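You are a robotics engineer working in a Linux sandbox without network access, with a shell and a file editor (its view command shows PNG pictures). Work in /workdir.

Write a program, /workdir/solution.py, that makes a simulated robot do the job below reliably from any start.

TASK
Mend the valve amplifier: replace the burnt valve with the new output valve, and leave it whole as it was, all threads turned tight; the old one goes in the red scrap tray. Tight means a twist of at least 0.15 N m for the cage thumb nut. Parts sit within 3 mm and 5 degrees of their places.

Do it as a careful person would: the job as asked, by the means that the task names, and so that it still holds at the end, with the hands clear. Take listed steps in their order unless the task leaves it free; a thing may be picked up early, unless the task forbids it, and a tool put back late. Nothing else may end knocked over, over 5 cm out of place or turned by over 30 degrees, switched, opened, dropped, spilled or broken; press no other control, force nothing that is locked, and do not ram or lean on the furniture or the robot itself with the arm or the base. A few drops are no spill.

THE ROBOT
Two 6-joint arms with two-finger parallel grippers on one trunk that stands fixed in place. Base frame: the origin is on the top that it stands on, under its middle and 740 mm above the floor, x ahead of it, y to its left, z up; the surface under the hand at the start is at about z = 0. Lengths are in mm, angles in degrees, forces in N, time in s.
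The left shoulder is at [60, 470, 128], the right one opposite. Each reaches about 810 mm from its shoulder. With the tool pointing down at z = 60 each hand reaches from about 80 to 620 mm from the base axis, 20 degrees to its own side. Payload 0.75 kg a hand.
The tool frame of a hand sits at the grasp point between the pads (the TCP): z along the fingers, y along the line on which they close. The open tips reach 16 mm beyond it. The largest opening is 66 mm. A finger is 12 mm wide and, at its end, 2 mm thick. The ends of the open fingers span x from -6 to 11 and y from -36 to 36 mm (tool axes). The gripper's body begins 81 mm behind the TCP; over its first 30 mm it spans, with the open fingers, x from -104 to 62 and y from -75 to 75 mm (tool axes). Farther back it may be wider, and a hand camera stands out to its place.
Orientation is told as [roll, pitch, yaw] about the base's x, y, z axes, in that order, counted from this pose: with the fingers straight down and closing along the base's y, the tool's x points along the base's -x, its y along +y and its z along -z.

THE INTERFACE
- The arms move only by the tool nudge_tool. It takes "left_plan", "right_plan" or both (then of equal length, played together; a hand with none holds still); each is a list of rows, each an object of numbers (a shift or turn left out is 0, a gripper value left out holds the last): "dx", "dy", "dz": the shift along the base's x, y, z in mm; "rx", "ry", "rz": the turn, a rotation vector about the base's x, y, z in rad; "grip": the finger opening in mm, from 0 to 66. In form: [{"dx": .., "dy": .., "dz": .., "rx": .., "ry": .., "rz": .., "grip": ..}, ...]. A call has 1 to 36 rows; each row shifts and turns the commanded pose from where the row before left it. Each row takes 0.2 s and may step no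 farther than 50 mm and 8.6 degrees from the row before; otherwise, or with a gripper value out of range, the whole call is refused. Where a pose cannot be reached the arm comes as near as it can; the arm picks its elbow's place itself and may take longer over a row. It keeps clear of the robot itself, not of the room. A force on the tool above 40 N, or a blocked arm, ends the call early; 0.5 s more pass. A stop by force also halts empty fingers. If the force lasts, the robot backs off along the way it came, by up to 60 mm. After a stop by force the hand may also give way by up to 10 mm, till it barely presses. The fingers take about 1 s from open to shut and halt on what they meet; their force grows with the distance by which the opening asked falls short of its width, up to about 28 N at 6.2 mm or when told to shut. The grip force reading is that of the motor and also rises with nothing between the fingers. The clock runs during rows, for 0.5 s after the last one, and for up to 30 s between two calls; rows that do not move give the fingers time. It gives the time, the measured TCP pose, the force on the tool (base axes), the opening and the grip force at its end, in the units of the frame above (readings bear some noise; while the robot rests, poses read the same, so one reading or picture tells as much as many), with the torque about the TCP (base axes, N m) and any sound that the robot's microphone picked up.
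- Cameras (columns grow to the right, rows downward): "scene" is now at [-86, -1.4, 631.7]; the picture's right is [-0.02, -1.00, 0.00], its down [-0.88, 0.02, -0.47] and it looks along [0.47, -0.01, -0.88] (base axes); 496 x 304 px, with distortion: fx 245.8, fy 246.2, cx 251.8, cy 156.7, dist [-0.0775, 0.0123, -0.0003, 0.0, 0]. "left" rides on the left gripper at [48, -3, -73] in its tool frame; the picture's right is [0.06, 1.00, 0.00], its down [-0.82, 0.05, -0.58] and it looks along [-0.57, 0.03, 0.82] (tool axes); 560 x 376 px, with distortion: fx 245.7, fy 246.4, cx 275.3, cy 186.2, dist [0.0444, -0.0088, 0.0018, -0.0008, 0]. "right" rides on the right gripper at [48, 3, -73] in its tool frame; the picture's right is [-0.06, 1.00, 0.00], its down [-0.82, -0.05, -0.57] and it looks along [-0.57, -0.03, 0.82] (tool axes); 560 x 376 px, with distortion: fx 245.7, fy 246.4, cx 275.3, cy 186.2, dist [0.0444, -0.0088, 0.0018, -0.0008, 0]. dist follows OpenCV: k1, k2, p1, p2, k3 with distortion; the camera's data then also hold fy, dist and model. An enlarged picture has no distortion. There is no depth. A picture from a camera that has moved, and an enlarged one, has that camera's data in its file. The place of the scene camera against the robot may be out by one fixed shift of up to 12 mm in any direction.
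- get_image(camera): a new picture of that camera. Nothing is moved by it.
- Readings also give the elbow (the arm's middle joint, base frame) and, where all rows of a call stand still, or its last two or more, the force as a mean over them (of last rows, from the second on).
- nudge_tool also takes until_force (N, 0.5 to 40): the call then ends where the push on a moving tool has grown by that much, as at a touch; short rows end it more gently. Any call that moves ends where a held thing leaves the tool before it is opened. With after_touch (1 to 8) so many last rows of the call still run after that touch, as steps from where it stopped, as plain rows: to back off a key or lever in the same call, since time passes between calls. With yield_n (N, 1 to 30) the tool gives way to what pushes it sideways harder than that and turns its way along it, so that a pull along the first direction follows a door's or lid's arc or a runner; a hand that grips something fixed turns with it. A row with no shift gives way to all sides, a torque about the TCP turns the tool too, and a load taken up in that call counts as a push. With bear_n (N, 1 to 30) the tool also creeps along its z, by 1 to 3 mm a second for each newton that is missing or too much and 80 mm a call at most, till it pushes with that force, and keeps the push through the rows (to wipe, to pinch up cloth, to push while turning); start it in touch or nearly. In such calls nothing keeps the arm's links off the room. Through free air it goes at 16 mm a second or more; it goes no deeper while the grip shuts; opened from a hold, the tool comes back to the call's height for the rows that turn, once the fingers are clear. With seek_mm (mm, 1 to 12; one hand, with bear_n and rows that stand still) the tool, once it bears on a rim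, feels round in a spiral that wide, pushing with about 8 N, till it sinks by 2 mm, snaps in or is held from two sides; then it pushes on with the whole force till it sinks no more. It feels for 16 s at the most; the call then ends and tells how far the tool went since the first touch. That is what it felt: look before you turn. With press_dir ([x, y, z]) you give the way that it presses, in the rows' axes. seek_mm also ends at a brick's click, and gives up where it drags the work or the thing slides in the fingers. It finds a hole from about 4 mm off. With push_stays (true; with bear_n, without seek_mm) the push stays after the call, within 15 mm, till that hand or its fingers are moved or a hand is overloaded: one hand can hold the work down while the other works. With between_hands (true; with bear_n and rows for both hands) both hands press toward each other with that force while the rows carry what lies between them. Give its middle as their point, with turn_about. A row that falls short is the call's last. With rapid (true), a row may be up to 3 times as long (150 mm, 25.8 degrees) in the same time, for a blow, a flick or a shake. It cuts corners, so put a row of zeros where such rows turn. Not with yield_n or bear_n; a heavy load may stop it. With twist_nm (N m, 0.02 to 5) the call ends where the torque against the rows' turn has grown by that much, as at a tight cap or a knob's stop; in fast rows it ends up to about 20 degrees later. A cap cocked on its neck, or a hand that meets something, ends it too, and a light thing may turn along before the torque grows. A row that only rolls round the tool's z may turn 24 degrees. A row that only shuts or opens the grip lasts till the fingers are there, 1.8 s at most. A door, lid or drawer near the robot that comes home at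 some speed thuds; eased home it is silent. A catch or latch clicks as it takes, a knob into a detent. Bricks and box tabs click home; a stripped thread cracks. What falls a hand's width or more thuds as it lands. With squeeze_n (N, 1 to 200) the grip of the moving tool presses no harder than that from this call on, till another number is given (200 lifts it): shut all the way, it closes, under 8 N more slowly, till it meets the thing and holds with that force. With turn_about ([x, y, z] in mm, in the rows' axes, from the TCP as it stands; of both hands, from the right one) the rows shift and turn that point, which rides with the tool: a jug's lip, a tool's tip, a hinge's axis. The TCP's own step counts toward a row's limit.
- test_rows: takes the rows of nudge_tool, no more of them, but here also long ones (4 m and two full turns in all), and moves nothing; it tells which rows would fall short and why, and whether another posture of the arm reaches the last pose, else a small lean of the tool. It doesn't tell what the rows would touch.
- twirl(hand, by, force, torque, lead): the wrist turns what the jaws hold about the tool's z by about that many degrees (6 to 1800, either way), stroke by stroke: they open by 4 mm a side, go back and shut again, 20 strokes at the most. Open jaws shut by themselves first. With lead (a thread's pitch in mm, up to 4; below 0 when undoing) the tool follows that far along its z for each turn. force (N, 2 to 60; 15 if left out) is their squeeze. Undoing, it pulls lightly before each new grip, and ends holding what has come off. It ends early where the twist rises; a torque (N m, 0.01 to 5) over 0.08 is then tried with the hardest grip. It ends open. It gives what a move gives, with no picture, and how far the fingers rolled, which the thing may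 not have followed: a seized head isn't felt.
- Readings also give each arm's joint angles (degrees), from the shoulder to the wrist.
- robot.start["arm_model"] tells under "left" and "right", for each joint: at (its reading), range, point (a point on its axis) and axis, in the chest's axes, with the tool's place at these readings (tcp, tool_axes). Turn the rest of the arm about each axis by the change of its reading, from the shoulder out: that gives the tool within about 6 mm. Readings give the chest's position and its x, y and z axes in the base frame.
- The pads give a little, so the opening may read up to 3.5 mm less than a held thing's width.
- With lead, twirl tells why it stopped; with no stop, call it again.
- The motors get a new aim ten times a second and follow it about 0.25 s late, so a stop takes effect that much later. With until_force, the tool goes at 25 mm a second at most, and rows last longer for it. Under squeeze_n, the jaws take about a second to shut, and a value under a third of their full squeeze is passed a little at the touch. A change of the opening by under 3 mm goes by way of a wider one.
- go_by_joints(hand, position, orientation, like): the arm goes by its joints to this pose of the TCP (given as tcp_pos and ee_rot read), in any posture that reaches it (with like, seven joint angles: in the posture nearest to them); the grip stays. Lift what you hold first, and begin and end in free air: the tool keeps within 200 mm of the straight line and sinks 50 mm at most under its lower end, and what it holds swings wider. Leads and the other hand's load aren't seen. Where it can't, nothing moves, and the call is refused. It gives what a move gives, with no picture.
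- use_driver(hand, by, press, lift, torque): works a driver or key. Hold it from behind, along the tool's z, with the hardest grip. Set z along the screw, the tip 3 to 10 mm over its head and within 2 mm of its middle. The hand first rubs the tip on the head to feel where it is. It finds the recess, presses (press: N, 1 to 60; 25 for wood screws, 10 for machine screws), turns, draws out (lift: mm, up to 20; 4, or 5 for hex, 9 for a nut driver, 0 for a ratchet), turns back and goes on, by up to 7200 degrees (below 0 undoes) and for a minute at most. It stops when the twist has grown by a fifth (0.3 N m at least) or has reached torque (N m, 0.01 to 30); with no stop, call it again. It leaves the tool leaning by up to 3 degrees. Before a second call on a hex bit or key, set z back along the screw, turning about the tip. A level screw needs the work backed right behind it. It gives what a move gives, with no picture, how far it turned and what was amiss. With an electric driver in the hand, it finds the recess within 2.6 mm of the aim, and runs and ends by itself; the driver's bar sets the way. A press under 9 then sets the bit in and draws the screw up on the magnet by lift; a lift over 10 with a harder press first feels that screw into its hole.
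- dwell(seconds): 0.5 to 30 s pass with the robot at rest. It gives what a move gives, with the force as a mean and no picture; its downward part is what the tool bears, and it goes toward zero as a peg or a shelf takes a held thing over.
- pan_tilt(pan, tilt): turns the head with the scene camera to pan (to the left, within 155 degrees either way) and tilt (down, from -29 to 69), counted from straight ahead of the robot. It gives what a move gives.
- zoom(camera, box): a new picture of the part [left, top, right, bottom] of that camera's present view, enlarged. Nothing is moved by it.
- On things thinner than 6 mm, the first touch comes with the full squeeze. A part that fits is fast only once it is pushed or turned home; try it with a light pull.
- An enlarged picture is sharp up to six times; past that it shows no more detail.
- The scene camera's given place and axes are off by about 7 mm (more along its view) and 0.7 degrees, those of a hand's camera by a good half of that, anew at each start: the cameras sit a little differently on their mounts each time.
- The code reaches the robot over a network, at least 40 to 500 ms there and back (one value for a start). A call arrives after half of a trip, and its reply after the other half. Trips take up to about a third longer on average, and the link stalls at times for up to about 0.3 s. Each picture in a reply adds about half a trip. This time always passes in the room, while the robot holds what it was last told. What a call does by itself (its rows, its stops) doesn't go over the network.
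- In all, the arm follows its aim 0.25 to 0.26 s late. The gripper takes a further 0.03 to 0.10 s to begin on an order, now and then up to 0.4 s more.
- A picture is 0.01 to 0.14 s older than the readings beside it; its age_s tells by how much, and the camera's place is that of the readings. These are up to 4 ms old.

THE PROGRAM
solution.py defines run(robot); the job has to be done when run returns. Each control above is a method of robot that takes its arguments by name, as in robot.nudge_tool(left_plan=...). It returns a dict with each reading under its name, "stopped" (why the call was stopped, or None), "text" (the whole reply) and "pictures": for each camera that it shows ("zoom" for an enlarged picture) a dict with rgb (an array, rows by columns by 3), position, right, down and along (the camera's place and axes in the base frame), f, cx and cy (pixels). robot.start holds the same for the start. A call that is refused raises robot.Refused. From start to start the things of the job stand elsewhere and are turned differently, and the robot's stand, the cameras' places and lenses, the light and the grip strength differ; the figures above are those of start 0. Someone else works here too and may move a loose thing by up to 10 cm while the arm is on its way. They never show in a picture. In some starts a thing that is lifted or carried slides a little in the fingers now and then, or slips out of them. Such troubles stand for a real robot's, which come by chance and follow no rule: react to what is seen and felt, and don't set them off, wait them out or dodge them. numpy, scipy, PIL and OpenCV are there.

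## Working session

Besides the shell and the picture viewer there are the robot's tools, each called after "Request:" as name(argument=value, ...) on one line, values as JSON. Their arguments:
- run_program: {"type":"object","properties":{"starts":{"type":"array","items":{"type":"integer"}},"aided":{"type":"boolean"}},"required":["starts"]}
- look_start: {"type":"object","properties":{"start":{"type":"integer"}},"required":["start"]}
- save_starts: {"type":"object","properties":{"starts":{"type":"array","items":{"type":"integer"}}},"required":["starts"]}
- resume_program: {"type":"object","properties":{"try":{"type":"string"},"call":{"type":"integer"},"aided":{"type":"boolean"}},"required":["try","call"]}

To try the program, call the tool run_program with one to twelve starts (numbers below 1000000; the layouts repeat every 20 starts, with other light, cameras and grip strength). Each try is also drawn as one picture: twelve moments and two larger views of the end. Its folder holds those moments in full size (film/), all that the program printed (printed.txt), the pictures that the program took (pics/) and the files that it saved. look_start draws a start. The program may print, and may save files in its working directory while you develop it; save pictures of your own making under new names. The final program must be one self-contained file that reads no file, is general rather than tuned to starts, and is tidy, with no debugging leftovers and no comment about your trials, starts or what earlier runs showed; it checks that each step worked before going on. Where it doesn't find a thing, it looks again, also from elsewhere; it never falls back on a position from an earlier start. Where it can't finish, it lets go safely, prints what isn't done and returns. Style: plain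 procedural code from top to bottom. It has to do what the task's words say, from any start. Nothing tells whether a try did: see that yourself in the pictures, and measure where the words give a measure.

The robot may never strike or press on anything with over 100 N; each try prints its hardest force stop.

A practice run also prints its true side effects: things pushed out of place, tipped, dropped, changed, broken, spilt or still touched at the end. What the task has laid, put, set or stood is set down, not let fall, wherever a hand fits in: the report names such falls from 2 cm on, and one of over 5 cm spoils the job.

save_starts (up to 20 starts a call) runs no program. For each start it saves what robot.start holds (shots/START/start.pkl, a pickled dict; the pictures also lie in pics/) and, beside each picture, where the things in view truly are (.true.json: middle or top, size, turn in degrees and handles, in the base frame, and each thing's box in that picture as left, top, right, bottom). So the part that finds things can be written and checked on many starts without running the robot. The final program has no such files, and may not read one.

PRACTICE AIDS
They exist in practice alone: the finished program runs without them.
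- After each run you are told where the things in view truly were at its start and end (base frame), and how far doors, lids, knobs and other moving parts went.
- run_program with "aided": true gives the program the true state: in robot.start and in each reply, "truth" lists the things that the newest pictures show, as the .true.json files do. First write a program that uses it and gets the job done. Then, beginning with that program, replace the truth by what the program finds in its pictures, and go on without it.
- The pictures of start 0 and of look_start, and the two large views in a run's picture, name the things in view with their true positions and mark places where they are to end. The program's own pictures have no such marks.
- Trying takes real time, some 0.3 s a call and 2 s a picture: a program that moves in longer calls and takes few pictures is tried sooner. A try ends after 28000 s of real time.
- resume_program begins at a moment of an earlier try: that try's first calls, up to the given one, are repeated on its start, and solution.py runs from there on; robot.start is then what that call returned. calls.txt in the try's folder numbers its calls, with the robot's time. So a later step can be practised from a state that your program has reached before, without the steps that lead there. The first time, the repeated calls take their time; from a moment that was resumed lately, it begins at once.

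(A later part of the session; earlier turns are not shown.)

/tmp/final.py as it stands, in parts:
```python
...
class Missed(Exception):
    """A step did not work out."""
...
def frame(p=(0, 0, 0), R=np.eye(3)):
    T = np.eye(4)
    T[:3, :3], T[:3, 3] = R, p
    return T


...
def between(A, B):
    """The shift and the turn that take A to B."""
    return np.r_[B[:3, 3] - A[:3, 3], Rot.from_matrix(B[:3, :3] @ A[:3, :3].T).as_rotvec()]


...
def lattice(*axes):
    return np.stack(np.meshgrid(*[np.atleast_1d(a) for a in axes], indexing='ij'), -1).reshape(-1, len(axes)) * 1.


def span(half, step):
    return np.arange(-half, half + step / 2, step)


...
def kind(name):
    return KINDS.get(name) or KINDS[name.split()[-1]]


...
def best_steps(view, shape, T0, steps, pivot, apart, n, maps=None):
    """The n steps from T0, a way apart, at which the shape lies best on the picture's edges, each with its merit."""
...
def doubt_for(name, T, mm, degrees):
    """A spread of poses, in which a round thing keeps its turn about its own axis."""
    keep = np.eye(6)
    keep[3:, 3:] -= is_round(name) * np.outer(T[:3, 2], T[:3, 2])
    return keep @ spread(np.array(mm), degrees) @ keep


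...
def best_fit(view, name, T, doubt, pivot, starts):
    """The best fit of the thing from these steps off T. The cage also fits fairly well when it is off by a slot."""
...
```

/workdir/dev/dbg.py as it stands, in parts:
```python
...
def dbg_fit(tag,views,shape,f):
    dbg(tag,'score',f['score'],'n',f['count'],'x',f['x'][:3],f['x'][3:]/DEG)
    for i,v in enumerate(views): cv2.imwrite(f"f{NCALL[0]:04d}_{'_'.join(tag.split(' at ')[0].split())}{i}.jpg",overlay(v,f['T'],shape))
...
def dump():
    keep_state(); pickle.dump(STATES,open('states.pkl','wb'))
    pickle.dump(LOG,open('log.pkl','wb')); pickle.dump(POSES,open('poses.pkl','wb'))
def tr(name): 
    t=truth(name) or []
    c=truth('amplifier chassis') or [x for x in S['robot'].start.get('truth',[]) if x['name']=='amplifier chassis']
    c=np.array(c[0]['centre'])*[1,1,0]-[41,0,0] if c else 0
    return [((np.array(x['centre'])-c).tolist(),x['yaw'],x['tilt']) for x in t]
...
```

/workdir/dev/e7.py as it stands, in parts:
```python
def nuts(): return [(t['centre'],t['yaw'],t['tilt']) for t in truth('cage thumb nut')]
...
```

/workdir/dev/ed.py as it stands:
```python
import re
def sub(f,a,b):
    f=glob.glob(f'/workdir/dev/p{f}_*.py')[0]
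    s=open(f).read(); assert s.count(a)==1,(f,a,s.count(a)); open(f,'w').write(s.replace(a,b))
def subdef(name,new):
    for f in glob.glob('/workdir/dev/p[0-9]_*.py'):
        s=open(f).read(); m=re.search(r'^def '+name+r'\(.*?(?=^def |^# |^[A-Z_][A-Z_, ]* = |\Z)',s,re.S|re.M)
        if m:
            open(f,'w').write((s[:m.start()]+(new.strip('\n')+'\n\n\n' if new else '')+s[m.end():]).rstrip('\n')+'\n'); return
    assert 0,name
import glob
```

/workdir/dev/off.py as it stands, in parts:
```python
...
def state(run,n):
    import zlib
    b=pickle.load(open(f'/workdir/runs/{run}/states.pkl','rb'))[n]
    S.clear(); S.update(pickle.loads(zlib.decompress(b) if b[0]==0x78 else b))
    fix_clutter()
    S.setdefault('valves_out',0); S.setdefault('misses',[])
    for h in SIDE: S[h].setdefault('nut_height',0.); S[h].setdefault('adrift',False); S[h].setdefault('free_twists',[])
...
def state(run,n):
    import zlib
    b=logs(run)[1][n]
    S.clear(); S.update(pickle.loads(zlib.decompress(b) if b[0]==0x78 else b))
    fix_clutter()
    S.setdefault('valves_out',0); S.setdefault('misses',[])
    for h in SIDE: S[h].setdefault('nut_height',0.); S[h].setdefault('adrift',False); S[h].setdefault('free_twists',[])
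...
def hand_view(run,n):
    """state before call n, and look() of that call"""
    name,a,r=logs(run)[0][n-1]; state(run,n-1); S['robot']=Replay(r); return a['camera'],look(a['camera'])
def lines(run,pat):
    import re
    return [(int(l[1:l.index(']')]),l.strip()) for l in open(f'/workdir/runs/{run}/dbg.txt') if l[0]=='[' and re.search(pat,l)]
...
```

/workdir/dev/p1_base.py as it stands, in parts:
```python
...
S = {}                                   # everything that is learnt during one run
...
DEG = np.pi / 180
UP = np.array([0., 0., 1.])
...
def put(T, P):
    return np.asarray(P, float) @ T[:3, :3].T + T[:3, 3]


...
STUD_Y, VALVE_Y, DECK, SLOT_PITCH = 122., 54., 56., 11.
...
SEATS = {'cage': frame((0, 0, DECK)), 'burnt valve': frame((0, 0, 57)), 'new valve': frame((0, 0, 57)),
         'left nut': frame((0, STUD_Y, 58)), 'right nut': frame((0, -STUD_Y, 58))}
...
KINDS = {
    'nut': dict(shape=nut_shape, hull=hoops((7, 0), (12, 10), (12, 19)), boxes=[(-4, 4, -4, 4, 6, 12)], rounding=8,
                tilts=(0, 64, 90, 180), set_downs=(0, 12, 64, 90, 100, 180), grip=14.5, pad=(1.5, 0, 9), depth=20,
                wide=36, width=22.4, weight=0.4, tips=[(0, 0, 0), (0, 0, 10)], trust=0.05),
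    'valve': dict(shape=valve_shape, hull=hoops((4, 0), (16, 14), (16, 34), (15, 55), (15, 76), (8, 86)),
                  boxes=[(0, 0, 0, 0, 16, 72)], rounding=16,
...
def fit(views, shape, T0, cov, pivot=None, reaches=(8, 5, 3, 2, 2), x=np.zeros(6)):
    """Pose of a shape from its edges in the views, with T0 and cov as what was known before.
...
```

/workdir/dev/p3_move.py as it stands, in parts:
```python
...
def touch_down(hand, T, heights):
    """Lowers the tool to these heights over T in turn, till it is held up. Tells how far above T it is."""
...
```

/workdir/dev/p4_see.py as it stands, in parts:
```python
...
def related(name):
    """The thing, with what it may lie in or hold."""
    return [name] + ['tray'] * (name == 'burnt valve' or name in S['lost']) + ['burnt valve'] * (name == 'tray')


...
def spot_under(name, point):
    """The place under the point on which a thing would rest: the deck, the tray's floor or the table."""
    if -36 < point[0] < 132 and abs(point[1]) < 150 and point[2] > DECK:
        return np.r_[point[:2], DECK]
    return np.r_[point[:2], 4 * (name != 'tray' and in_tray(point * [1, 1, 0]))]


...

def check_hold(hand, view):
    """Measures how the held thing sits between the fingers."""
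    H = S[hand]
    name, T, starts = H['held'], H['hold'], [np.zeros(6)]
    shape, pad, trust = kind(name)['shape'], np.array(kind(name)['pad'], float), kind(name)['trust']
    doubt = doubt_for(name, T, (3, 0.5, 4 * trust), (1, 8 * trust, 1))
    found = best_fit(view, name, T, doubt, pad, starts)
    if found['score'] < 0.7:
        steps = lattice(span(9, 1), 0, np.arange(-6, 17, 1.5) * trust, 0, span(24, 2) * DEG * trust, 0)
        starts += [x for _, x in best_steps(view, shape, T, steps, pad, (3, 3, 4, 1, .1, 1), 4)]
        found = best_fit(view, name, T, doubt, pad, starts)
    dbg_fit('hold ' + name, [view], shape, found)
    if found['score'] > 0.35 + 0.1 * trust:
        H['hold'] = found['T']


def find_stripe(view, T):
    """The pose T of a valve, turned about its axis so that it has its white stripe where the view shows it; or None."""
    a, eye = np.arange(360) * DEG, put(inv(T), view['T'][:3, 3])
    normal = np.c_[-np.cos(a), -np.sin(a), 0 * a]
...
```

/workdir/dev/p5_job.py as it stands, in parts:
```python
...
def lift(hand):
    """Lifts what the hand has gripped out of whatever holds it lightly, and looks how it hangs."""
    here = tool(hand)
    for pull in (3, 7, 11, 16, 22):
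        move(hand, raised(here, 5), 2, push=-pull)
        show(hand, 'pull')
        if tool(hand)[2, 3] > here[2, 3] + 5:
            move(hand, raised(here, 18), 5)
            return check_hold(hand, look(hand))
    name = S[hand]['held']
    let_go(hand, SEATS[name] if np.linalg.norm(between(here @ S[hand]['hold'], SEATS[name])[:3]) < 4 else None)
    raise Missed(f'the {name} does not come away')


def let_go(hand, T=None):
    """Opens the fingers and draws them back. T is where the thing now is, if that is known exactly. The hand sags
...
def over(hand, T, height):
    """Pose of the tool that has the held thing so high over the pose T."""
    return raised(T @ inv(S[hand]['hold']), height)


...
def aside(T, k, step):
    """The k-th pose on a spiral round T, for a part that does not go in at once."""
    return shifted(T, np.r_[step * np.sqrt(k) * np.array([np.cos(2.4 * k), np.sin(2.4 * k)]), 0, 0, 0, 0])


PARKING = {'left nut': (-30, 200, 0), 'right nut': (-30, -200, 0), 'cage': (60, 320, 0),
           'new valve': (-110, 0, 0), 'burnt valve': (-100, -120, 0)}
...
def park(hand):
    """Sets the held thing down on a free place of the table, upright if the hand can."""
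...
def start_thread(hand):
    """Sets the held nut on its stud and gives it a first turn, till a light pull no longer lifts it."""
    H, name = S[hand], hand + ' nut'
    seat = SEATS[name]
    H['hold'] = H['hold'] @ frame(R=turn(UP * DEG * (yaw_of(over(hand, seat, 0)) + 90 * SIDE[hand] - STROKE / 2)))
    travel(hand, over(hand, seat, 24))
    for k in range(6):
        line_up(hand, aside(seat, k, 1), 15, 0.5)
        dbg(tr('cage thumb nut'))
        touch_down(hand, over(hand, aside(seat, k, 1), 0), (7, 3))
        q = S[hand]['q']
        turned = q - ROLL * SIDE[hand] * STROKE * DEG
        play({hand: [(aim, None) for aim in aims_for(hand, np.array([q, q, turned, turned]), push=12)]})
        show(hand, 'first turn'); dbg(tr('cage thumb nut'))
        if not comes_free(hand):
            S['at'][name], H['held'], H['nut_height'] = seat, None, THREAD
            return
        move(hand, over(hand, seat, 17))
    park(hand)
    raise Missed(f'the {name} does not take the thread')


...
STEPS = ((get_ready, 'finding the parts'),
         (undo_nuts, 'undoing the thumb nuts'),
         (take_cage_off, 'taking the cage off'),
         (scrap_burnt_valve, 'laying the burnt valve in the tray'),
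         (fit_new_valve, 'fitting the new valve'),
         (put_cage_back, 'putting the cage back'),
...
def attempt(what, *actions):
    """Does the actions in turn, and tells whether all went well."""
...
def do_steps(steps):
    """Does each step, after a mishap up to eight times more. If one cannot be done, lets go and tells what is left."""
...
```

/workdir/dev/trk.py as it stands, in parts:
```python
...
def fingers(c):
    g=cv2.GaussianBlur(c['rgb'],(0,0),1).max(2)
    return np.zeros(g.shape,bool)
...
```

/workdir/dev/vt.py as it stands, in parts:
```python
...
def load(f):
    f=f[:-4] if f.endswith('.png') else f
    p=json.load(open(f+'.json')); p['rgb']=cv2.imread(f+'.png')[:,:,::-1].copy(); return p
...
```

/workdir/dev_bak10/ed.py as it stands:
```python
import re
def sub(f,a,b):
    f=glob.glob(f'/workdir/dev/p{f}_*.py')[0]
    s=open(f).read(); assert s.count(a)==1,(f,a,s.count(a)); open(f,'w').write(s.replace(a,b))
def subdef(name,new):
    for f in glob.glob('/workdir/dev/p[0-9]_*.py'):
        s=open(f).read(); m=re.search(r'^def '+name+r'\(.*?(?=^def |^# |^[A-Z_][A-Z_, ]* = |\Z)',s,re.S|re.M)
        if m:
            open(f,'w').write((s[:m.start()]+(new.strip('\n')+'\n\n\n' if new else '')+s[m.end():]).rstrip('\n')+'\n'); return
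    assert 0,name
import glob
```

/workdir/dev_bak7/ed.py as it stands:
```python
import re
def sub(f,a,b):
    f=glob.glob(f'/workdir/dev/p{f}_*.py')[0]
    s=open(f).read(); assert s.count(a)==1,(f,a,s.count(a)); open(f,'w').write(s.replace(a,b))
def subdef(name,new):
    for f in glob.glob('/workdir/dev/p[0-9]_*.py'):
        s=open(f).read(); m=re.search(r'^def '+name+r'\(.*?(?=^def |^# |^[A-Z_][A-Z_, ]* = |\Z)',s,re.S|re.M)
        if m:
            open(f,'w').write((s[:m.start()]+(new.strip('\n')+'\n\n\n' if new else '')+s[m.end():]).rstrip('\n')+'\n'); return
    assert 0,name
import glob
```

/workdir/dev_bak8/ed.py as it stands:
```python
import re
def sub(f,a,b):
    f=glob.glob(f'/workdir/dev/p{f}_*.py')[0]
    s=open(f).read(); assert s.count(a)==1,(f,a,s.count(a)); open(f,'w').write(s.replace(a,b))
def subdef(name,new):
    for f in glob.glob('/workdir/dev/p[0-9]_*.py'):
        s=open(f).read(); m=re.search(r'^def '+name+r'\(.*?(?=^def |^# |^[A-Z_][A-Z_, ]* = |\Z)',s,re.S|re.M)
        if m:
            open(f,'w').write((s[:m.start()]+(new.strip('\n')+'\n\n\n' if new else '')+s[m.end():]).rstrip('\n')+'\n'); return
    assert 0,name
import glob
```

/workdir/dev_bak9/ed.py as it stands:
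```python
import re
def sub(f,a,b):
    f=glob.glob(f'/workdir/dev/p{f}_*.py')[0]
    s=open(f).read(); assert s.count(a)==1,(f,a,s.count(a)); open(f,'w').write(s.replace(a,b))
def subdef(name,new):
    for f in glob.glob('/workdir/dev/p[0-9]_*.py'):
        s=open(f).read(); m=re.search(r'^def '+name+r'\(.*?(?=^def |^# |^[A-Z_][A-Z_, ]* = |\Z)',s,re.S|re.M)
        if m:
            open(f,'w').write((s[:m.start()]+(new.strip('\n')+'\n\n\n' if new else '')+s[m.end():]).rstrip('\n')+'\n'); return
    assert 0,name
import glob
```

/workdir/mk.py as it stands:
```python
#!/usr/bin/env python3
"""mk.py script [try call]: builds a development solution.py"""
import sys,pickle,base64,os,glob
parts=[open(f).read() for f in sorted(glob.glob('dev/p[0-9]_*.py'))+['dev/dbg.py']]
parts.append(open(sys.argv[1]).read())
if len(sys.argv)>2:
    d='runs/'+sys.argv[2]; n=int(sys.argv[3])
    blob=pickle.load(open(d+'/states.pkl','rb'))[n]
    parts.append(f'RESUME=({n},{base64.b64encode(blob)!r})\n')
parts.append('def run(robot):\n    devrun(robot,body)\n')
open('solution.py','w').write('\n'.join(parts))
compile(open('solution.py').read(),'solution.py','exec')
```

View /tmp/m.png

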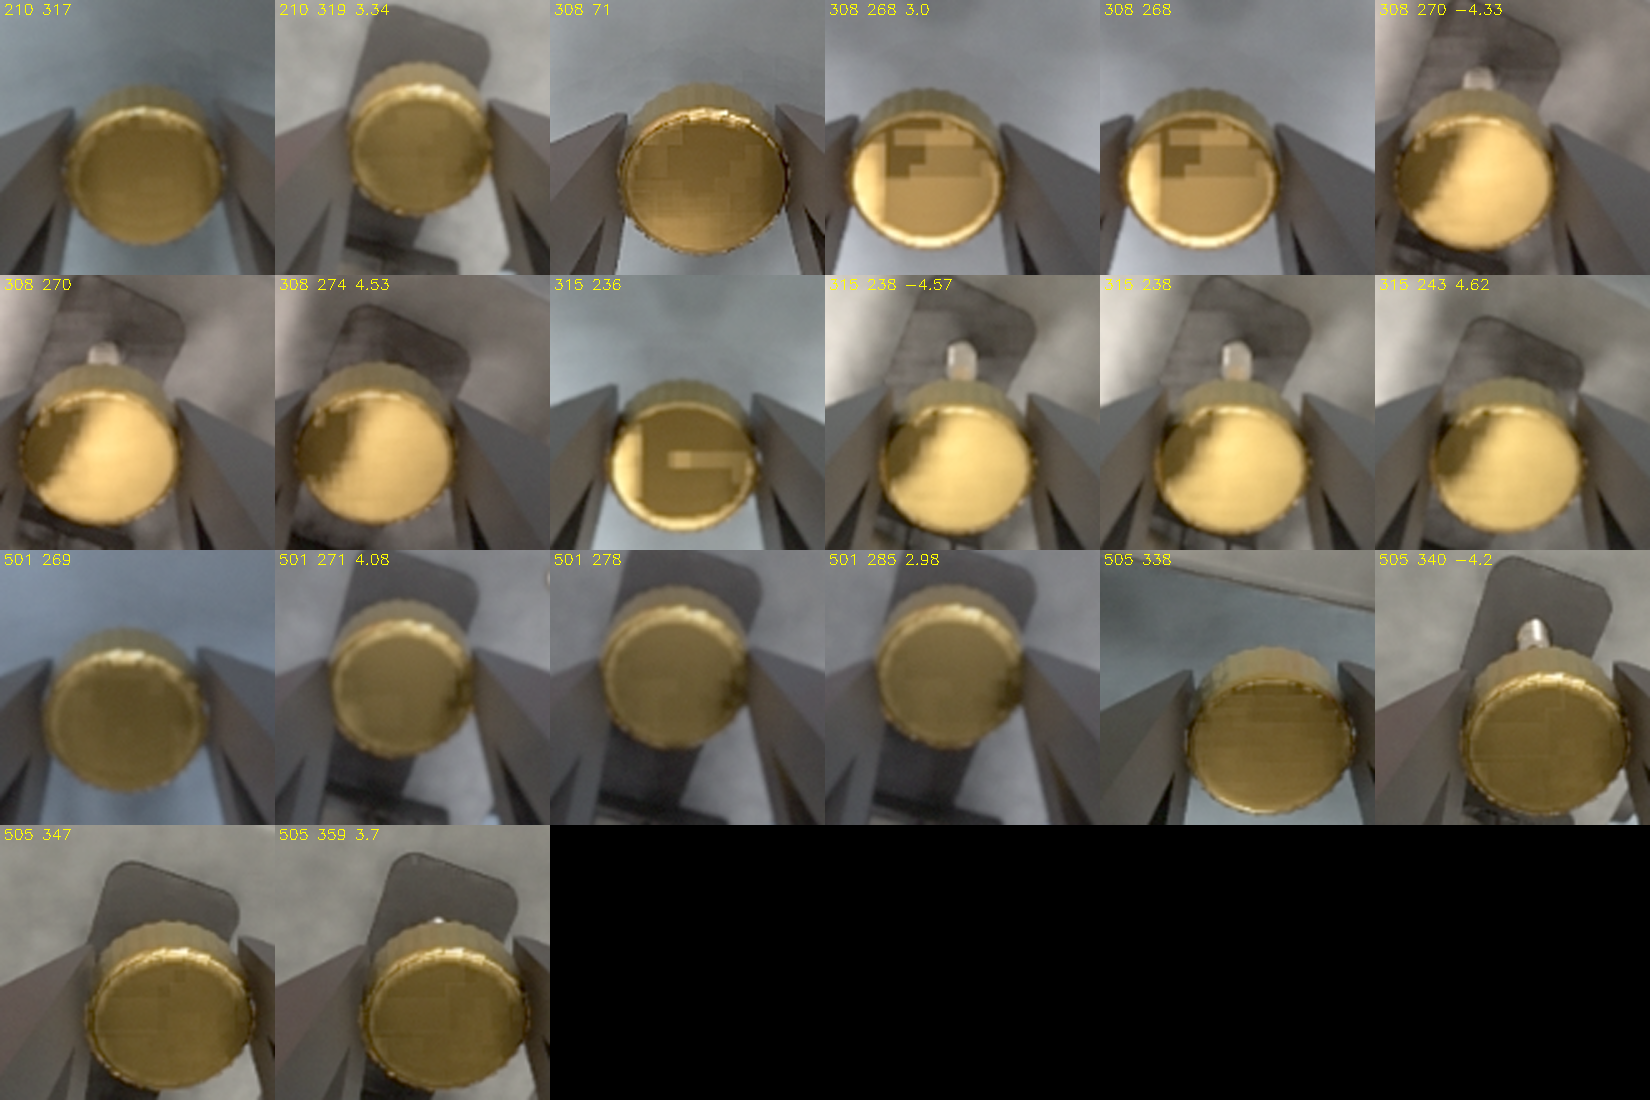

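```bash
cd /workdir && cat > /tmp/a7.py <<'E'
exec(open('/workdir/dev/off.py').read())
import os,re
def dbg(*a): pass
runs=sorted(os.path.basename(r) for p in ('043','033','031') for r in glob.glob(f'/workdir/runs/{p}_*'))
D=[]
for r in runs:
    pulls=[k for k,_ in lines(r,'^.{4,7}pull(ed)? ')]
    for n,l in lines(r,'hold (left|right) nut'):
        h,v=hand_view(r,n); T=S[h]['hold']; 
        new=any(n-3<=k<=n for k in pulls) and any(n-4<=k<=n for k,_ in lines(r,'^.{4,7}shut '))
        D.append(dict(r=r,n=n,h=h,v={k:(x if k!='im' else None) for k,x in v.items()},T=T,new=new,l=l))
        state(r,n); D[-1]['after']=S[h]['hold']
pickle.dump(D,open('/tmp/nuts.pkl','wb')); print(len(D))
E
python3 /tmp/a7.py; grep -n "def make_view" -A22 dev/p1_base.py; grep -n "^def hide" -A12 dev/p1_base.py; grep -n "^def round_shape" -A22 dev/p1_base.py
```

```text
293
85:def make_view(picture):
86-    R = Rot.from_matrix(np.array([picture['right'], picture['down'], picture['along']], float).T).as_matrix()
87-    rgb = np.ascontiguousarray(picture['rgb'])
88-    return dict(T=frame(picture['position'], R), f=np.array([picture['f'], picture.get('fy', picture['f'])]),
89-                c=np.array([picture['cx'], picture['cy']]), dist=np.array(picture.get('dist', np.zeros(5)), float),
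90-                rgb=rgb, im=16 * np.sqrt(cv2.GaussianBlur(rgb.astype(np.float32), (0, 0), 0.6) + 4),
91-                hidden=np.zeros(rgb.shape[:2], bool))
92-
93-
94-def project(view, P):
95-    q = (np.asarray(P, float) - view['T'][:3, 3]) @ view['T'][:3, :3]
96-    depth = np.maximum(q[..., 2], 0.45 * np.hypot(q[..., 0], q[..., 1]) + 1e-6)
97-    x, y = q[..., 0] / depth, q[..., 1] / depth
98-    k1, k2, p1, p2, k3 = view['dist']
99-    r = x * x + y * y
100-    g = 1 + r * (k1 + r * (k2 + r * k3))
101-    return np.stack([x * g + 2 * p1 * x * y + p2 * (r + 2 * x * x),
102-                     y * g + p1 * (r + 2 * y * y) + 2 * p2 * x * y], -1) * view['f'] + view['c']
103-
104-
105-def sample(image, uv):
106-    uv = np.asarray(uv, np.float32)
107-    flat = uv.reshape(-1, uv.shape[-2], 2)
119:def hide(view, P, margin=4):
120-    """Leaves out of the view what lies behind the hull of the points P."""
121-    mask = np.zeros(view['hidden'].shape, np.uint8)
122-    cv2.fillConvexPoly(mask, cv2.convexHull(np.round(project(view, P)).astype(np.int32)), 1)
123-    view['hidden'] = view['hidden'] | (cv2.dilate(mask, np.ones((2 * margin + 1,) * 2)) > 0)
124-
125-
126-# ---------------------------------------------------------------- shapes: rows of edge points and their directions
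127-
128-def line(a, b, n):
129-    a, b = np.array(a, float), np.array(b, float)
130-    t = (np.arange(n) + 0.5) / n
131-    return np.c_[a + t[:, None] * (b - a), np.tile((b - a) / np.linalg.norm(b - a), (n, 1))]
234:def round_shape(eye, solids, rings):
235-    """Edges of a thing that is round about its z: the outlines of its solid parts, and rings (r, z) that show on it."""
236-    E = np.vstack([outline(eye, solid) for solid in solids])
237-    E = np.vstack([E[~np.isin(E[:, 2], [z for _, z in rings])]] + [ring((0, 0, z), r, 40) for r, z in rings])
238-    way = (eye - E[:, :3]) / np.linalg.norm(eye - E[:, :3], axis=1)[:, None]
239-    P = E[:, None, :3] + way[:, None] * np.geomspace(1, 90, 40)[:, None]
240-    inside = [np.hypot(P[..., 0], P[..., 1]) < np.interp(P[..., 2], *np.array(solid).T[::-1], 0, 0) - 0.4
241-              for solid in solids]
242-    return E[~np.any(inside, (0, 2))]
243-
244-
245-def nut_shape(eye):
246-    return round_shape(eye, [[(7, 0), (7, 10)], [(11.9, 10.5), (11.9, 18.3)]], [(7, 0), (11.9, 10.5), (11.9, 18.3)])
247-
248-
249-VALVE_BASE, VALVE_TOP = [(15.9, 14), (15.9, 33)], [(14.75, 74), (13.2, 81), (8.05, 85.7)]
250-
251-
252-def valve_shape(eye):
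253-    """The origin is at the tip of the spigot, and the white stripe faces -x. Two discs show through the glass."""
254-    return round_shape(eye, [VALVE_BASE, [(12.6, 68), (14.75, 72.9)] + VALVE_TOP],
255-                       [(15.9, 33), (14.4, 33.7), (12.6, 39.65), (12.6, 68), (14.75, 72.9), (8.05, 85.7)])
256-
```

```bash
cd /workdir && cat > /tmp/a8.py <<'E'
exec(open('/workdir/dev/off.py').read())
D=pickle.load(open('/tmp/nuts.pkl','rb')); name='left nut'; pad=np.array(kind(name)['pad'],float)
res=[]
for d in D:
    v=dict(d['v']); v['im']=16*np.sqrt(cv2.GaussianBlur(v['rgb'].astype(np.float32),(0,0),0.6)+4); v['hidden']=np.zeros_like(v['hidden'])
    T=d['T'].copy(); g=put(T,14.5*UP); T=frame(pad-g)@T      # start from the nominal hold
    steps=lattice(span(7,1),0,np.arange(-4,13,1.),0,0,0)
    starts=[x for _,x in best_steps(v,nut_shape,T,steps,pad,(2,3,4,1,1,1),4)]+[np.zeros(6)]
    f=max((fit([v],nut_shape,T,doubt_for(name,T,(4,.7,6),(1,.5,1)),pad,(3,2,2),x) for x in starts),key=lambda f:f['score'])
    res.append((d['r'][-3:],d['n'],d['h'][0],d['new'],f['score'],f['count'],*put(f['T'],14.5*UP),*put(d['after'],14.5*UP)))
pickle.dump(res,open('/tmp/nutres.pkl','wb'))
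A=np.array([r[4:] for r in res]); print('score',np.percentile(A[:,0],[0,2,10,50]),'n',np.percentile(A[:,1],[0,50]))
print('z',np.percentile(A[:,4],[0,2,10,50,90,97,100])); print('dx new-old',np.percentile(A[:,2]-A[:,5],[0,2,10,50,90,97,100]))
J=[]
for a,b in zip(res,res[1:]):
    if a[0]==b[0] and a[2]==b[2] and b[1]-a[1]<25 and not b[3]:
        J.append((b[6]-a[6],b[8]-a[8],b[9]-a[9]))
        if abs(J[-1][0])>1 or abs(J[-1][1])>2.2: print(b[:3],np.round(a[4:],2),np.round(b[4:],2))
J=np.array(J); print('step scatter x,z,oldx',np.percentile(abs(J),[50,90],axis=0))
E
python3 /tmp/a8.py
```

```text
score [0.43 0.46 0.51 0.6 ] n [65. 74.]
z [ 4.96  5.92  6.47  7.97 12.27 14.83 18.27]
dx new-old [-5.87 -4.47 -1.59  0.35  1.    1.28  5.49]
('206', 253, 'l') [ 0.6  68.   -1.98  0.32 14.07  1.59 -0.02  8.3 ] [ 0.69 66.    1.48  0.16  8.58  1.64  0.07  8.31]
('206', 286, 'r') [ 0.58 68.   -1.18 -0.1  13.93  3.71 -0.    7.77] [ 0.61 66.    3.64 -0.12  7.4   3.5  -0.03  7.76]
('210', 319, 'r') [ 0.58 74.    2.12 -0.04  6.43  1.13  0.01  8.83] [ 0.61 68.    2.06 -0.2  15.33  4.47 -0.    8.83]
('212', 287, 'r') [ 0.54 68.    0.96  0.   12.03  2.19  0.    8.16] [ 0.72 65.    2.84 -0.28  6.14  2.04  0.08  8.16]
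('213', 245, 'l') [ 0.52 76.    1.04  0.01  9.51  1.49  0.02  8.43] [ 0.55 77.    2.14  0.15  6.91  1.18  0.04  8.42]
('213', 279, 'r') [ 0.47 74.   -2.54  0.08 13.73  1.44  0.16  8.76] [ 0.56 70.    2.83  0.02  7.33  1.75  0.02  8.75]
('218', 312, 'l') [ 0.61 68.    1.35  0.03  7.37  1.03  0.1   8.15] [ 0.54 68.   -0.14 -0.16 11.26  1.    0.13  8.14]
('218', 319, 'l') [ 0.54 68.   -0.14 -0.16 11.26  1.    0.13  8.14] [ 0.64 67.    1.41  0.08  7.22  1.05  0.12  8.13]
('219', 263, 'l') [ 0.5  75.   -2.11  0.23 11.33  0.38  0.07  8.67] [ 0.46 75.   -0.57 -0.19 10.54  0.53 -0.05  8.67]
('300', 245, 'l') [ 0.46 75.    1.83  0.34  5.89  0.76  0.05  7.48] [ 0.43 75.   -0.16 -0.13  9.41  0.47  0.04  7.47]
('300', 248, 'l') [ 0.43 75.   -0.16 -0.13  9.41  0.47  0.04  7.47] [ 0.49 75.    1.63  0.24  6.27  0.57 -0.02  7.47]
('300', 277, 'r') [ 0.48 74.   -4.21 -0.14 16.97  0.88  0.05 10.8 ] [ 0.54 66.    1.72  0.09  8.13  0.67 -0.02 10.8 ]
('302', 258, 'l') [ 0.68 73.    2.07 -0.12  8.42  1.54 -0.07  9.35] [ 0.52 73.    0.65 -0.06 11.9   1.73 -0.15  9.34]
('302', 264, 'l') [ 0.52 73.    0.65 -0.06 11.9   1.73 -0.15  9.34] [ 0.53 73.    2.19  0.21  8.17  1.89 -0.25  9.35]
('304', 259, 'l') [ 0.55 73.    2.96 -0.01  7.41  2.44 -0.07  8.61] [ 0.53 73.    1.33 -0.18 10.53  2.54 -0.06  8.61]
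('305', 346, 'r') [ 0.51 78.    0.29 -0.16 10.67  1.59  0.06  7.74] [ 0.59 77.    2.25 -0.06  5.74  1.79  0.09  7.74]
('308', 270, 'l') [ 0.61 75.    2.95 -0.04 10.05  3.65 -0.01  8.35] [ 0.46 74.    4.21  0.01  7.27 -0.68 -0.06  8.34]
('309', 251, 'l') [ 0.54 68.   -0.   -0.45 10.3   0.8  -0.04  8.88] [ 0.57 66.    1.6   0.16  7.    0.87 -0.06  8.88]
('311', 825, 'l') [  0.52 122.     2.29   0.16   9.26   2.01   0.18   9.85] [  0.62 122.     1.18   0.12  13.59   2.17   0.24   9.85]
('311', 945, 'l') [ 0.61 67.    0.77  0.06  7.64  0.31 -0.02  8.83] [ 0.55 65.    0.26 -0.   10.09  0.33 -0.03  8.82]
('314', 304, 'l') [ 0.53 70.    1.67 -0.17  7.3   1.28 -0.03  8.02] [ 0.47 73.   -0.3  -0.04 10.07  1.33 -0.1   8.01]
('314', 338, 'r') [ 0.58 74.   -3.23  0.08 15.3   2.64 -0.03  7.83] [ 0.55 72.    2.77 -0.11  6.86  2.29 -0.    7.82]
('315', 238, 'l') [ 0.62 77.   -0.49 -0.05  9.84  0.2   0.07  8.38] [ 0.49 76.    1.12  0.02  6.23 -4.37  0.05  8.37]
('315', 243, 'l') [ 0.49 76.    1.12  0.02  6.23 -4.37  0.05  8.37] [ 0.55 77.   -0.83 -0.3   9.54  0.25  0.03  8.38]
('315', 272, 'r') [ 0.55 72.   -3.51  0.04 16.03  2.19 -0.01  8.41] [ 0.63 66.    2.93 -0.18  6.43  2.14  0.    8.4 ]
('316', 309, 'l') [ 0.59 66.    1.39 -0.02  8.21  1.95  0.16  7.36] [ 0.49 74.   -2.57 -0.06 12.62  2.1   0.16  7.34]
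('318', 331, 'r') [ 0.55 76.   -2.68 -0.37 15.31  1.74 -0.01  8.91] [ 0.63 74.    1.89 -0.21  8.1   1.47 -0.11  8.91]
('500', 260, 'l') [ 0.47 76.    1.34 -0.01  8.21  1.17  0.02  8.58] [ 0.52 77.   -0.02 -0.36  9.34  1.13 -0.04  8.58]
('501', 241, 'l') [ 0.56 76.   -2.21  0.22 13.57  0.83  0.02  9.53] [ 0.5  74.    1.16 -0.02  8.4   0.48  0.03  9.52]
('501', 244, 'l') [ 0.5  74.    1.16 -0.02  8.4   0.48  0.03  9.52] [ 0.56 74.   -0.17 -0.36 10.91  0.9  -0.15  9.52]
('501', 271, 'r') [ 0.64 73.    2.14 -0.1   8.82  1.8  -0.01  9.65] [ 0.54 68.    3.36 -0.11 16.74  5.87  0.12  9.66]
('501', 278, 'r') [ 0.54 68.    3.36 -0.11 16.74  5.87  0.12  9.66] [ 0.55 66.    6.13  0.17 15.11  5.09 -0.05  9.65]
('501', 285, 'r') [ 0.55 66.    6.13  0.17 15.11  5.09 -0.05  9.65] [ 0.55 68.    5.3   0.16 18.27  8.07  0.04  9.66]
('503', 250, 'l') [ 0.53 76.   -1.89  0.25 13.62  1.29 -0.04  8.91] [ 0.57 74.    2.32 -0.07  7.23  1.26 -0.07  8.9 ]
('503', 282, 'r') [ 0.52 76.   -2.02 -0.15 13.53  1.42  0.    9.26] [ 0.55 73.    2.07 -0.11  7.46  1.21  0.02  9.26]
('507', 266, 'l') [ 0.57 68.    1.98 -0.09  6.59  1.28  0.09  7.74] [ 0.64 68.    0.55 -0.44  9.62  1.61  0.    7.74]
('509', 261, 'l') [ 0.56 78.   -0.17 -0.05  8.86  0.19  0.02  8.09] [ 0.52 76.   -1.26 -0.23 10.6   0.25 -0.03  8.09]
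('509', 263, 'l') [ 0.52 76.   -1.26 -0.23 10.6   0.25 -0.03  8.09] [ 0.59 76.    0.72  0.14  7.14  0.15 -0.12  8.09]
('513', 449, 'l') [ 0.64 66.   -0.26  0.51 13.02  2.08  0.03  9.6 ] [ 0.67 67.    2.66  0.04  8.04  2.06  0.11  9.59]
('513', 490, 'r') [ 0.51 76.   -2.87 -0.27 13.91  0.87  0.06  8.87] [ 0.6  73.    1.36 -0.13  7.89  0.83 -0.08  8.87]
('515', 262, 'l') [ 0.63 74.    0.04  0.04  9.63  0.63  0.03  8.19] [ 0.52 74.    1.22 -0.05  6.65  0.52  0.08  8.18]
('519', 281, 'l') [ 0.5  75.   -2.72  0.13 12.13  0.65  0.    7.22] [ 0.45 74.   -0.25 -0.38  8.98  0.22 -0.09  7.21]
step scatter x,z,oldx [[0.32 0.68 0.08]
 [1.99 4.88 0.36]]
```

```bash
cd /workdir && cat > /tmp/a9.py <<'E'
exec(open('/workdir/dev/off.py').read())
D=pickle.load(open('/tmp/nuts.pkl','rb')); name='left nut'; pad=np.array(kind(name)['pad'],float); trust=.05
prev=None; out=[]
for d in D:
    v=dict(d['v']); v['im']=16*np.sqrt(cv2.GaussianBlur(v['rgb'].astype(np.float32),(0,0),0.6)+4)
    T=d['T']
    if prev and prev[0]==d['r'] and prev[1]==d['h'] and d['n']-prev[2]<25 and not d['new'] and np.allclose(prev[4],T,atol=1e-6)|True and abs(put(prev[3],14.5*UP)[2]-put(T,14.5*UP)[2])<.1:
        T=frame(put(prev[3],14.5*UP)-put(T,14.5*UP))@T
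    sc=[]
    for zd in (0.2,):
        doubt=doubt_for(name,T,(3,.5,zd),(1,.4,1))
        near=best_fit(v,name,T,doubt,pad,[np.zeros(6)])
        steps=lattice(span(9,1),0,0,0,0,0)
        wide=best_fit(v,name,T,doubt,pad,[x for _,x in best_steps(v,nut_shape,T,steps,pad,(3,3,4,1,.1,1),4)])
    best=wide if wide['score']>near['score']+.15 else near
    if abs(wide['x'][0]-near['x'][0])>1 and wide['score']>near['score']-.05 or abs(near['x'][0])>1.5: print(d['r'][-3:],d['n'],d['h'][0],'new'*d['new'],'near %.2f %.1f'%(near['score'],near['x'][0]),'wide %.2f %.1f'%(wide['score'],wide['x'][0]),'abs x',put(best['T'],14.5*UP).round(1))
    prev=(d['r'],d['h'],d['n'],best['T'] if best['score']>.355 else T,d['after'])
E
python3 /tmp/a9.py
```

```text
210 319 r  near 0.34 0.3 wide 0.57 3.3 abs x [ 4.5 -0.   8.8]
213 245 l  near 0.39 -0.3 wide 0.42 -4.8 abs x [1.2 0.  8.4]
300 73 r  near 0.28 0.2 wide 0.48 -1.6 abs x [-0.1  0.1  9. ]
308 268 l new near 0.38 -0.4 wide 0.68 3.0 abs x [ 3.7 -0.   8.4]
308 270 l  near 0.39 -0.2 wide 0.47 -4.3 abs x [ 3.5 -0.1  8.3]
500 262 l  near 0.43 0.3 wide 0.44 -4.4 abs x [ 1.4 -0.1  8.6]
501 271 r  near 0.17 -0.1 wide 0.55 4.1 abs x [5.9 0.1 9.7]
501 278 r  near 0.46 -0.8 wide 0.54 1.9 abs x [ 5.1 -0.   9.7]
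501 285 r  near 0.44 0.2 wide 0.52 2.9 abs x [ 5.3 -0.1  9.7]
505 84 r  near 0.17 -0.3 wide 0.69 1.3 abs x [ 2.8 -0.   9. ]
505 340 r  near 0.35 0.1 wide 0.38 -1.6 abs x [1.4 0.1 8.7]
```

```bash
cd /workdir && cat > /tmp/e2.py <<'E'
import glob; exec(open('/workdir/dev/ed.py').read())
subdef('check_hold','''
def check_hold(hand, view):
    """Measures how the held thing sits between the fingers. A nut that has slid down them looks shifted sideways."""
    H = S[hand]
    name, T = H['held'], H['hold']
    shape, pad, trust = kind(name)['shape'], np.array(kind(name)['pad'], float), kind(name)['trust']
    doubt = doubt_for(name, T, (3, 0.5, 4 * trust), (1, 8 * trust, 1))
    found = best_fit(view, name, T, doubt, pad, [np.zeros(6)])
    if found['score'] < 0.7:
        steps = lattice(span(9, 1), 0, np.arange(-6, 17, 1.5) * trust, 0, span(24, 2) * DEG * trust, 0)
        starts = [x for _, x in best_steps(view, shape, T, steps, pad, (3, 3, 4, 1, .1, 1), 4)]
        other = best_fit(view, name, T, doubt, pad, starts)
        found = other if other['score'] > found['score'] + 0.15 * (1 - trust) else found
    dbg_fit('hold ' + name, [view], shape, found)
    if found['score'] > 0.35 + 0.1 * trust:
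        H['hold'], ray = found['T'], (pad - view['T'][:3, 3]) * [1, 0, 1]
        if name.endswith('nut') and found['x'][0] > 2.2:
            H['hold'] = frame(-ray * found['x'][0] / ray[0]) @ found['T']
''')
sub(4,'''    """The thing, with what it may lie in or hold."""
    return [name] + ['tray'] * (name == 'burnt valve' or name in S['lost']) + ['burnt valve'] * (name == 'tray')
''','''    """The thing, with what it may lie in or on, or hold."""
    under = ['tray'] * (name == 'burnt valve' or name in S['lost']) + ['cage'] * name.endswith('nut')
    return [name] + under + ['burnt valve'] * (name == 'tray')
''')
sub(4,'''would rest: the deck, the tray's floor or the table."""
    if -36 < point[0] < 132 and abs(point[1]) < 150 and point[2] > DECK:
        return np.r_[point[:2], DECK]
''','''would rest: a stud, the deck, the tray's floor or the table."""
    if -36 < point[0] < 132 and abs(point[1]) < 150 and point[2] > DECK:
        on_stud = name.endswith('nut') and np.hypot(point[0], abs(point[1]) - STUD_Y) < 9
        return np.r_[point[:2], DECK + 8 * on_stud]
''')
sub(5,"""    let_go(hand, SEATS[name] if np.linalg.norm(between(here @ S[hand]['hold'], SEATS[name])[:3]) < 4 else None)
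""","""    off = between(here @ S[hand]['hold'], SEATS[name])[:3]
    let_go(hand, SEATS[name] if np.linalg.norm(off * [1, 1, 0.4]) < 4 else None)
""")
sub(5,"""        dbg(tr('cage thumb nut'))
        touch_down(hand, over(hand, aside(seat, k, 1), 0), (7, 3))
""","""        dbg(tr('cage thumb nut'))
        if put(H['hold'], KINDS['nut']['grip'] * UP)[2] > KINDS['nut']['pad'][2] + 3.5:
            park(hand)
            raise Missed(f'the {name} has slid in the fingers')
        touch_down(hand, over(hand, aside(seat, k, 1), 0), (7, 3))
""")
E
python3 /tmp/e2.py && cat > dev/h9.py <<'E'
def body():
    attempt('x',regroup)
    do_steps(STEPS[6:])
E
cat > dev/h10.py <<'E'
def body():
    attempt('x',lambda:start_thread('right'))
    attempt('x',regroup)
    do_steps(STEPS[6:])
E
./mk.py dev/h10.py 043_start501 269
```

```text
(no output)
```

Request:
resume_program(try="043_start501", call=269)

```text
start 501: the program ran to its end; ended at 917 s after 117 calls; force stops 0; side effects: none; picture: runs/045_start501/film.png
truly, at the start (base frame, mm): valve cage middle [252.0, 50.0, 104.0], turned -90.0 degrees; output valve middle [252.0, 104.0, 100.0], turned -90.0 degrees; output valve middle [114.0, 111.0, 43.0], turned -36.0 degrees; rectifier valve middle [252.0, -4.0, 100.0], turned -90.0 degrees; cage thumb nut middle [252.0, 172.0, 68.0], turned -90.0 degrees; cage thumb nut middle [252.0, -72.0, 68.0], turned -90.0 degrees; burnt valve middle [252.0, 50.0, 100.0], turned -90.0 degrees; red scrap tray top [345.0, -225.0, 4.0], turned -90.0 degrees; amplifier chassis middle [293.0, 50.0, 62.0], turned -90.0 degrees; scrap tray middle [345.0, -225.0, 17.0], turned -90.0 degrees; valve holder middle [235.0, -270.0, 10.0], turned 0.0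 degrees; leaflet middle [577.0, -54.0, 133.0], turned -97.0 degrees
truly, at the end (base frame, mm): valve cage middle [251.0, 50.0, 104.0], turned -90.0 degrees; output valve middle [252.0, 104.0, 100.0], turned -90.0 degrees; output valve middle [252.0, 50.0, 100.0], turned -90.0 degrees; rectifier valve middle [252.0, -4.0, 100.0], turned -90.0 degrees; cage thumb nut middle [252.0, 172.0, 67.0], turned -78.0 degrees; cage thumb nut middle [252.0, -72.0, 67.0], turned -18.0 degrees; burnt valve middle [345.0, -225.0, 19.0], turned 170.0 degrees; red scrap tray top [345.0, -225.0, 4.0], turned -90.0 degrees; valve holder middle [235.0, -270.0, 10.0], turned 0.0 degrees; scrap tray middle [345.0, -225.0, 17.0], turned -90.0 degrees; amplifier chassis middle [293.0, 50.0, 62.0], turned -90.0 degrees
x: the right nut has slid in the fingers
The amplifier is mended.
```

```bash
cd /workdir; grep -v "bearing\|settled\|tray at\|burnt valve at\|travel\|strokes" runs/045_start501/dbg.txt | cut -c1-200 | head -50
```

```text
[271] hold right nut score 0.52 n 33 x [2.4  0.12 0.01] [-0.01  0.01 -0.  ]
[278] hold right nut score 0.74 n 36 x [ 0.75 -0.22 -0.  ] [ 0.09  0.01 -0.  ]
[284] []
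[286] hold right nut score 0.87 n 35 x [0.05 0.1  0.01] [-0.07  0.02  0.  ]
[289] touched right -5 [-0.57 -1.88 -2.22 -0.78  0.25  0.08] [-0.9, -1.0, 18.9]
[292] TROUBLE x the right nut has slid in the fingers 
[299] amp score 0.77 n 642 x [-0.52 -1.44 -0.27] [-0.09 -0.05  0.18]
[299] amp moved by [ 0.35  0.03 -0.  ] -0.04
[303] right nut at [ -87.66 -185.85    0.  ] score 0.57 n 78 x [-0.59  0.84 -0.03] [0.03 0.   0.  ]
[303] survey {'tray': '[  92.28 -275.26   -0.39] tilt [0.19 0.07] yaw 0.3', 'burnt valve': '[  90.69 -318.04   21.43] tilt [88.07 -0.38] yaw 89.8', 'right nut': '[ -88.14 -186.73   -0.03] tilt [0.03 0
[303] STEP putting the thumb nuts on 661.50
[307] right nut at [ -88.14 -186.73    0.  ] score 0.57 n 78 x [-0.14 -0.11 -0.  ] [0.02 0.   0.  ]
[307] survey {'tray': '[  92.27 -275.27   -0.31] tilt [ 0.18 -0.02] yaw 0.2', 'burnt valve': '[  90.88 -318.27   21.33] tilt [88.06 -0.5 ] yaw 89.7', 'right nut': '[ -88.17 -186.73   -0.  ] tilt [0.02
[307] take right nut right [ -88.17 -185.24   23.5 ] tilt [0.02 0.  ] yaw 90.0
[309] sight right nut score 0.58 n 68 x [-0.04  1.34 -0.  ] [-0.06 -0.02 -0.  ]
[311] sight right nut score 0.79 n 68 x [-0.54  0.22  0.01] [-0.02  0.   -0.  ]
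[315] shut right t 684.90 [ -88.46 -182.85   23.72] tilt [0.03 0.1 ] yaw 89.9 F [-0.5, 0.7, 5.6] T [-0.07, -0.04, -0.08] gap 22.20 gf 33.20 q6 -16.00
[316] pull right t 686.50 [ -87.64 -181.67   29.84] tilt [-0.07  0.  ] yaw 90.0 F [0.7, 0.1, -4.3] T [0.01, 0.02, 0.06] gap 22.20 gf 33.30 q6 -16.00
[318] hold right nut score 0.79 n 38 x [-0.18  0.01 -0.02] [-0.03 -0.    0.  ]
[320] hold right nut score 0.54 n 39 x [ 0.04 -0.11 -0.  ] [-0.01  0.02  0.  ]
[327] hold right nut score 0.53 n 40 x [ 0.   -0.07 -0.  ] [ 0.02  0.02 -0.  ]
[330] []
[332] touched right 3 [-0.09 -1.35 -8.86 -0.84  0.15  0.13] [0.0, 2.8, 14.2]
[333] first turn right t 712.30 [   1.35 -120.59   87.63] tilt [ 0.3  -0.02] yaw 68.3 F [2.3, 1.8, 9.5] T [-0.13, -0.23, 0.14] gap 22.40 gf 33.30 q6 -2.70
[333] []
[334] pulled right t 713.90 [   1.24 -120.58   87.73] tilt [ 0.3  -0.02] yaw 68.3 F [-0.3, -0.8, -20.2] T [0.27, -0.12, -0.02] gap 22.40 gf 32.60 q6 -2.70
[338] STEP tightening the thumb nuts 729.10
[374] twists {'left': ([0.14, 0.15, 0.15, 0.11, 0.19, 0.11, 0.13, 0.16, 0.15, 0.16, 0.14, 0.15, 0.13, 0.14], [0.12, 0.16, 0.38, 0.4, 0.38, 0.39]), 'right': ([0.14, 0.14, 0.06, 0.12, 0.14, 0.14, 0.13, 
[378] STEP the last check 903.20
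[383] survey {'tray': '[  92.27 -275.28   -0.32] tilt [ 0.19 -0.02] yaw 0.2', 'burnt valve': '[  90.79 -318.11   21.3 ] tilt [88.06 -0.38] yaw 89.8'} unseen []
[386] amp score 0.80 n 668 x [-0.7  -1.25  0.06] [-0.01 -0.03  0.19]
[386] amp moved by [-0.05  0.02  0.  ] 0.01
```

```bash
cd /workdir && grep "settled" runs/045_start501/dbg.txt | head -12; for r in runs/043_*; do echo -n "${r: -3}: "; awk '/STEP putting the thumb/{f=1} /STEP tight/{f=0} f' $r/dbg.txt | grep -A1 "hold .* nut" | grep settled | awk '{printf "%s%s/%s ", substr($3,1,1),$4,$5}'; echo; done; ./mk.py dev/h9.py 043_start501 294
```

```text
[277] settled right 5 0.81 [-0.59  0.42  0.02  0.13  0.13  0.14]
[284] settled right 5 0.63 [-0.45  0.37  0.35  0.11  0.05  0.14]
[287] settled right 1 0.84 [-0.37 -0.56  0.35 -0.29  0.18  0.07]
[310] settled right 1 0.81 [-0.76  0.06 -0.87 -0.06  0.09  0.19]
[313] settled right 2 0.63 [-0.33  0.44  0.7   0.11 -0.03  0.2 ]
[314] settled right 0 1.11 [-0.5  -0.91 -0.42 -0.08 -0.01  0.2 ]
[326] settled right 5 0.47 [-0.3   0.32 -0.39  0.1   0.01 -0.07]
[330] settled right 3 0.36 [-0.27  0.06 -0.45  0.01  0.14 -0.18]
[344] settled left 4 0.30 [ 0.13 -0.12  0.69 -0.06  0.04 -0.3 ]
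[345] settled left 0 0.35 [ 0.18 -0.03 -1.29 -0.08  0.13 -0.34]
[347] settled left 1 0.42 [-0.39 -0.15  0.56 -0.15 -0.18  0.05]
[351] settled right 2 0.56 [-0.31  0.43  0.34 -0.09 -0.07 -0.15]
500: l1/0.26 l2/0.45 r5/1.45 r1/0.19 r0/0.28 
501: l2/0.36 l1/0.20 r5/1.88 r5/1.18 r5/4.44 
502: l3/0.16 l1/0.28 r3/0.27 r5/0.42 
503: l2/0.48 l0/0.13 r1/0.30 r0/0.27 
505: l2/0.27 l0/0.14 r5/0.71 r5/0.45 r5/0.82 r3/0.49 r5/0.78 r1/0.40 
507: l3/0.39 l3/0.46 r5/1.27 r5/0.57 
509: l1/0.18 l0/0.49 r2/0.36 r5/0.55 
510: l5/0.56 l0/0.35 r4/0.21 r0/0.17 
513: l5/1.45 l5/0.55 r2/0.25 r0/0.12 
515: l2/0.29 l0/0.32 r4/0.31 r0/0.21 
518: 
519: l3/0.03 l0/0.31 r5/0.52 r0/0.31 
```

Request:
resume_program(try="043_start501", call=294)

```text
start 501: the program ran to its end; ended at 923 s after 92 calls; force stops 0; side effects: none; picture: runs/046_start501/film.png
truly, at the start (base frame, mm): valve cage middle [252.0, 50.0, 104.0], turned -90.0 degrees; output valve middle [252.0, 104.0, 100.0], turned -90.0 degrees; output valve middle [114.0, 111.0, 43.0], turned -36.0 degrees; rectifier valve middle [252.0, -4.0, 100.0], turned -90.0 degrees; cage thumb nut middle [252.0, 172.0, 68.0], turned -90.0 degrees; cage thumb nut middle [252.0, -72.0, 68.0], turned -90.0 degrees; burnt valve middle [252.0, 50.0, 100.0], turned -90.0 degrees; red scrap tray top [345.0, -225.0, 4.0], turned -90.0 degrees; amplifier chassis middle [293.0, 50.0, 62.0], turned -90.0 degrees; scrap tray middle [345.0, -225.0, 17.0], turned -90.0 degrees; valve holder middle [235.0, -270.0, 10.0], turned 0.0 degrees; leaflet middle [577.0, -54.0, 133.0], turned -97.0 degrees
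truly, at the end (base frame, mm): valve cage middle [252.0, 50.0, 104.0], turned -90.0 degrees; output valve middle [252.0, 104.0, 100.0], turned -90.0 degrees; output valve middle [252.0, 50.0, 100.0], turned -90.0 degrees; rectifier valve middle [252.0, -4.0, 100.0], turned -90.0 degrees; cage thumb nut middle [252.0, 172.0, 67.0], turned -80.0 degrees; cage thumb nut middle [252.0, -72.0, 67.0], turned -38.0 degrees; burnt valve middle [345.0, -225.0, 19.0], turned 170.0 degrees; red scrap tray top [345.0, -225.0, 4.0], turned -90.0 degrees; valve holder middle [235.0, -270.0, 10.0], turned 0.0 degrees; scrap tray middle [345.0, -225.0, 17.0], turned -90.0 degrees; amplifier chassis middle [293.0, 50.0, 62.0], turned -90.0 degrees
x: stopped in row 1 (right hand): the held thing left the tool; the commanded pose is now the measured one
putting the thumb nuts on: the right nut does not come away
The amplifier is mended.
```

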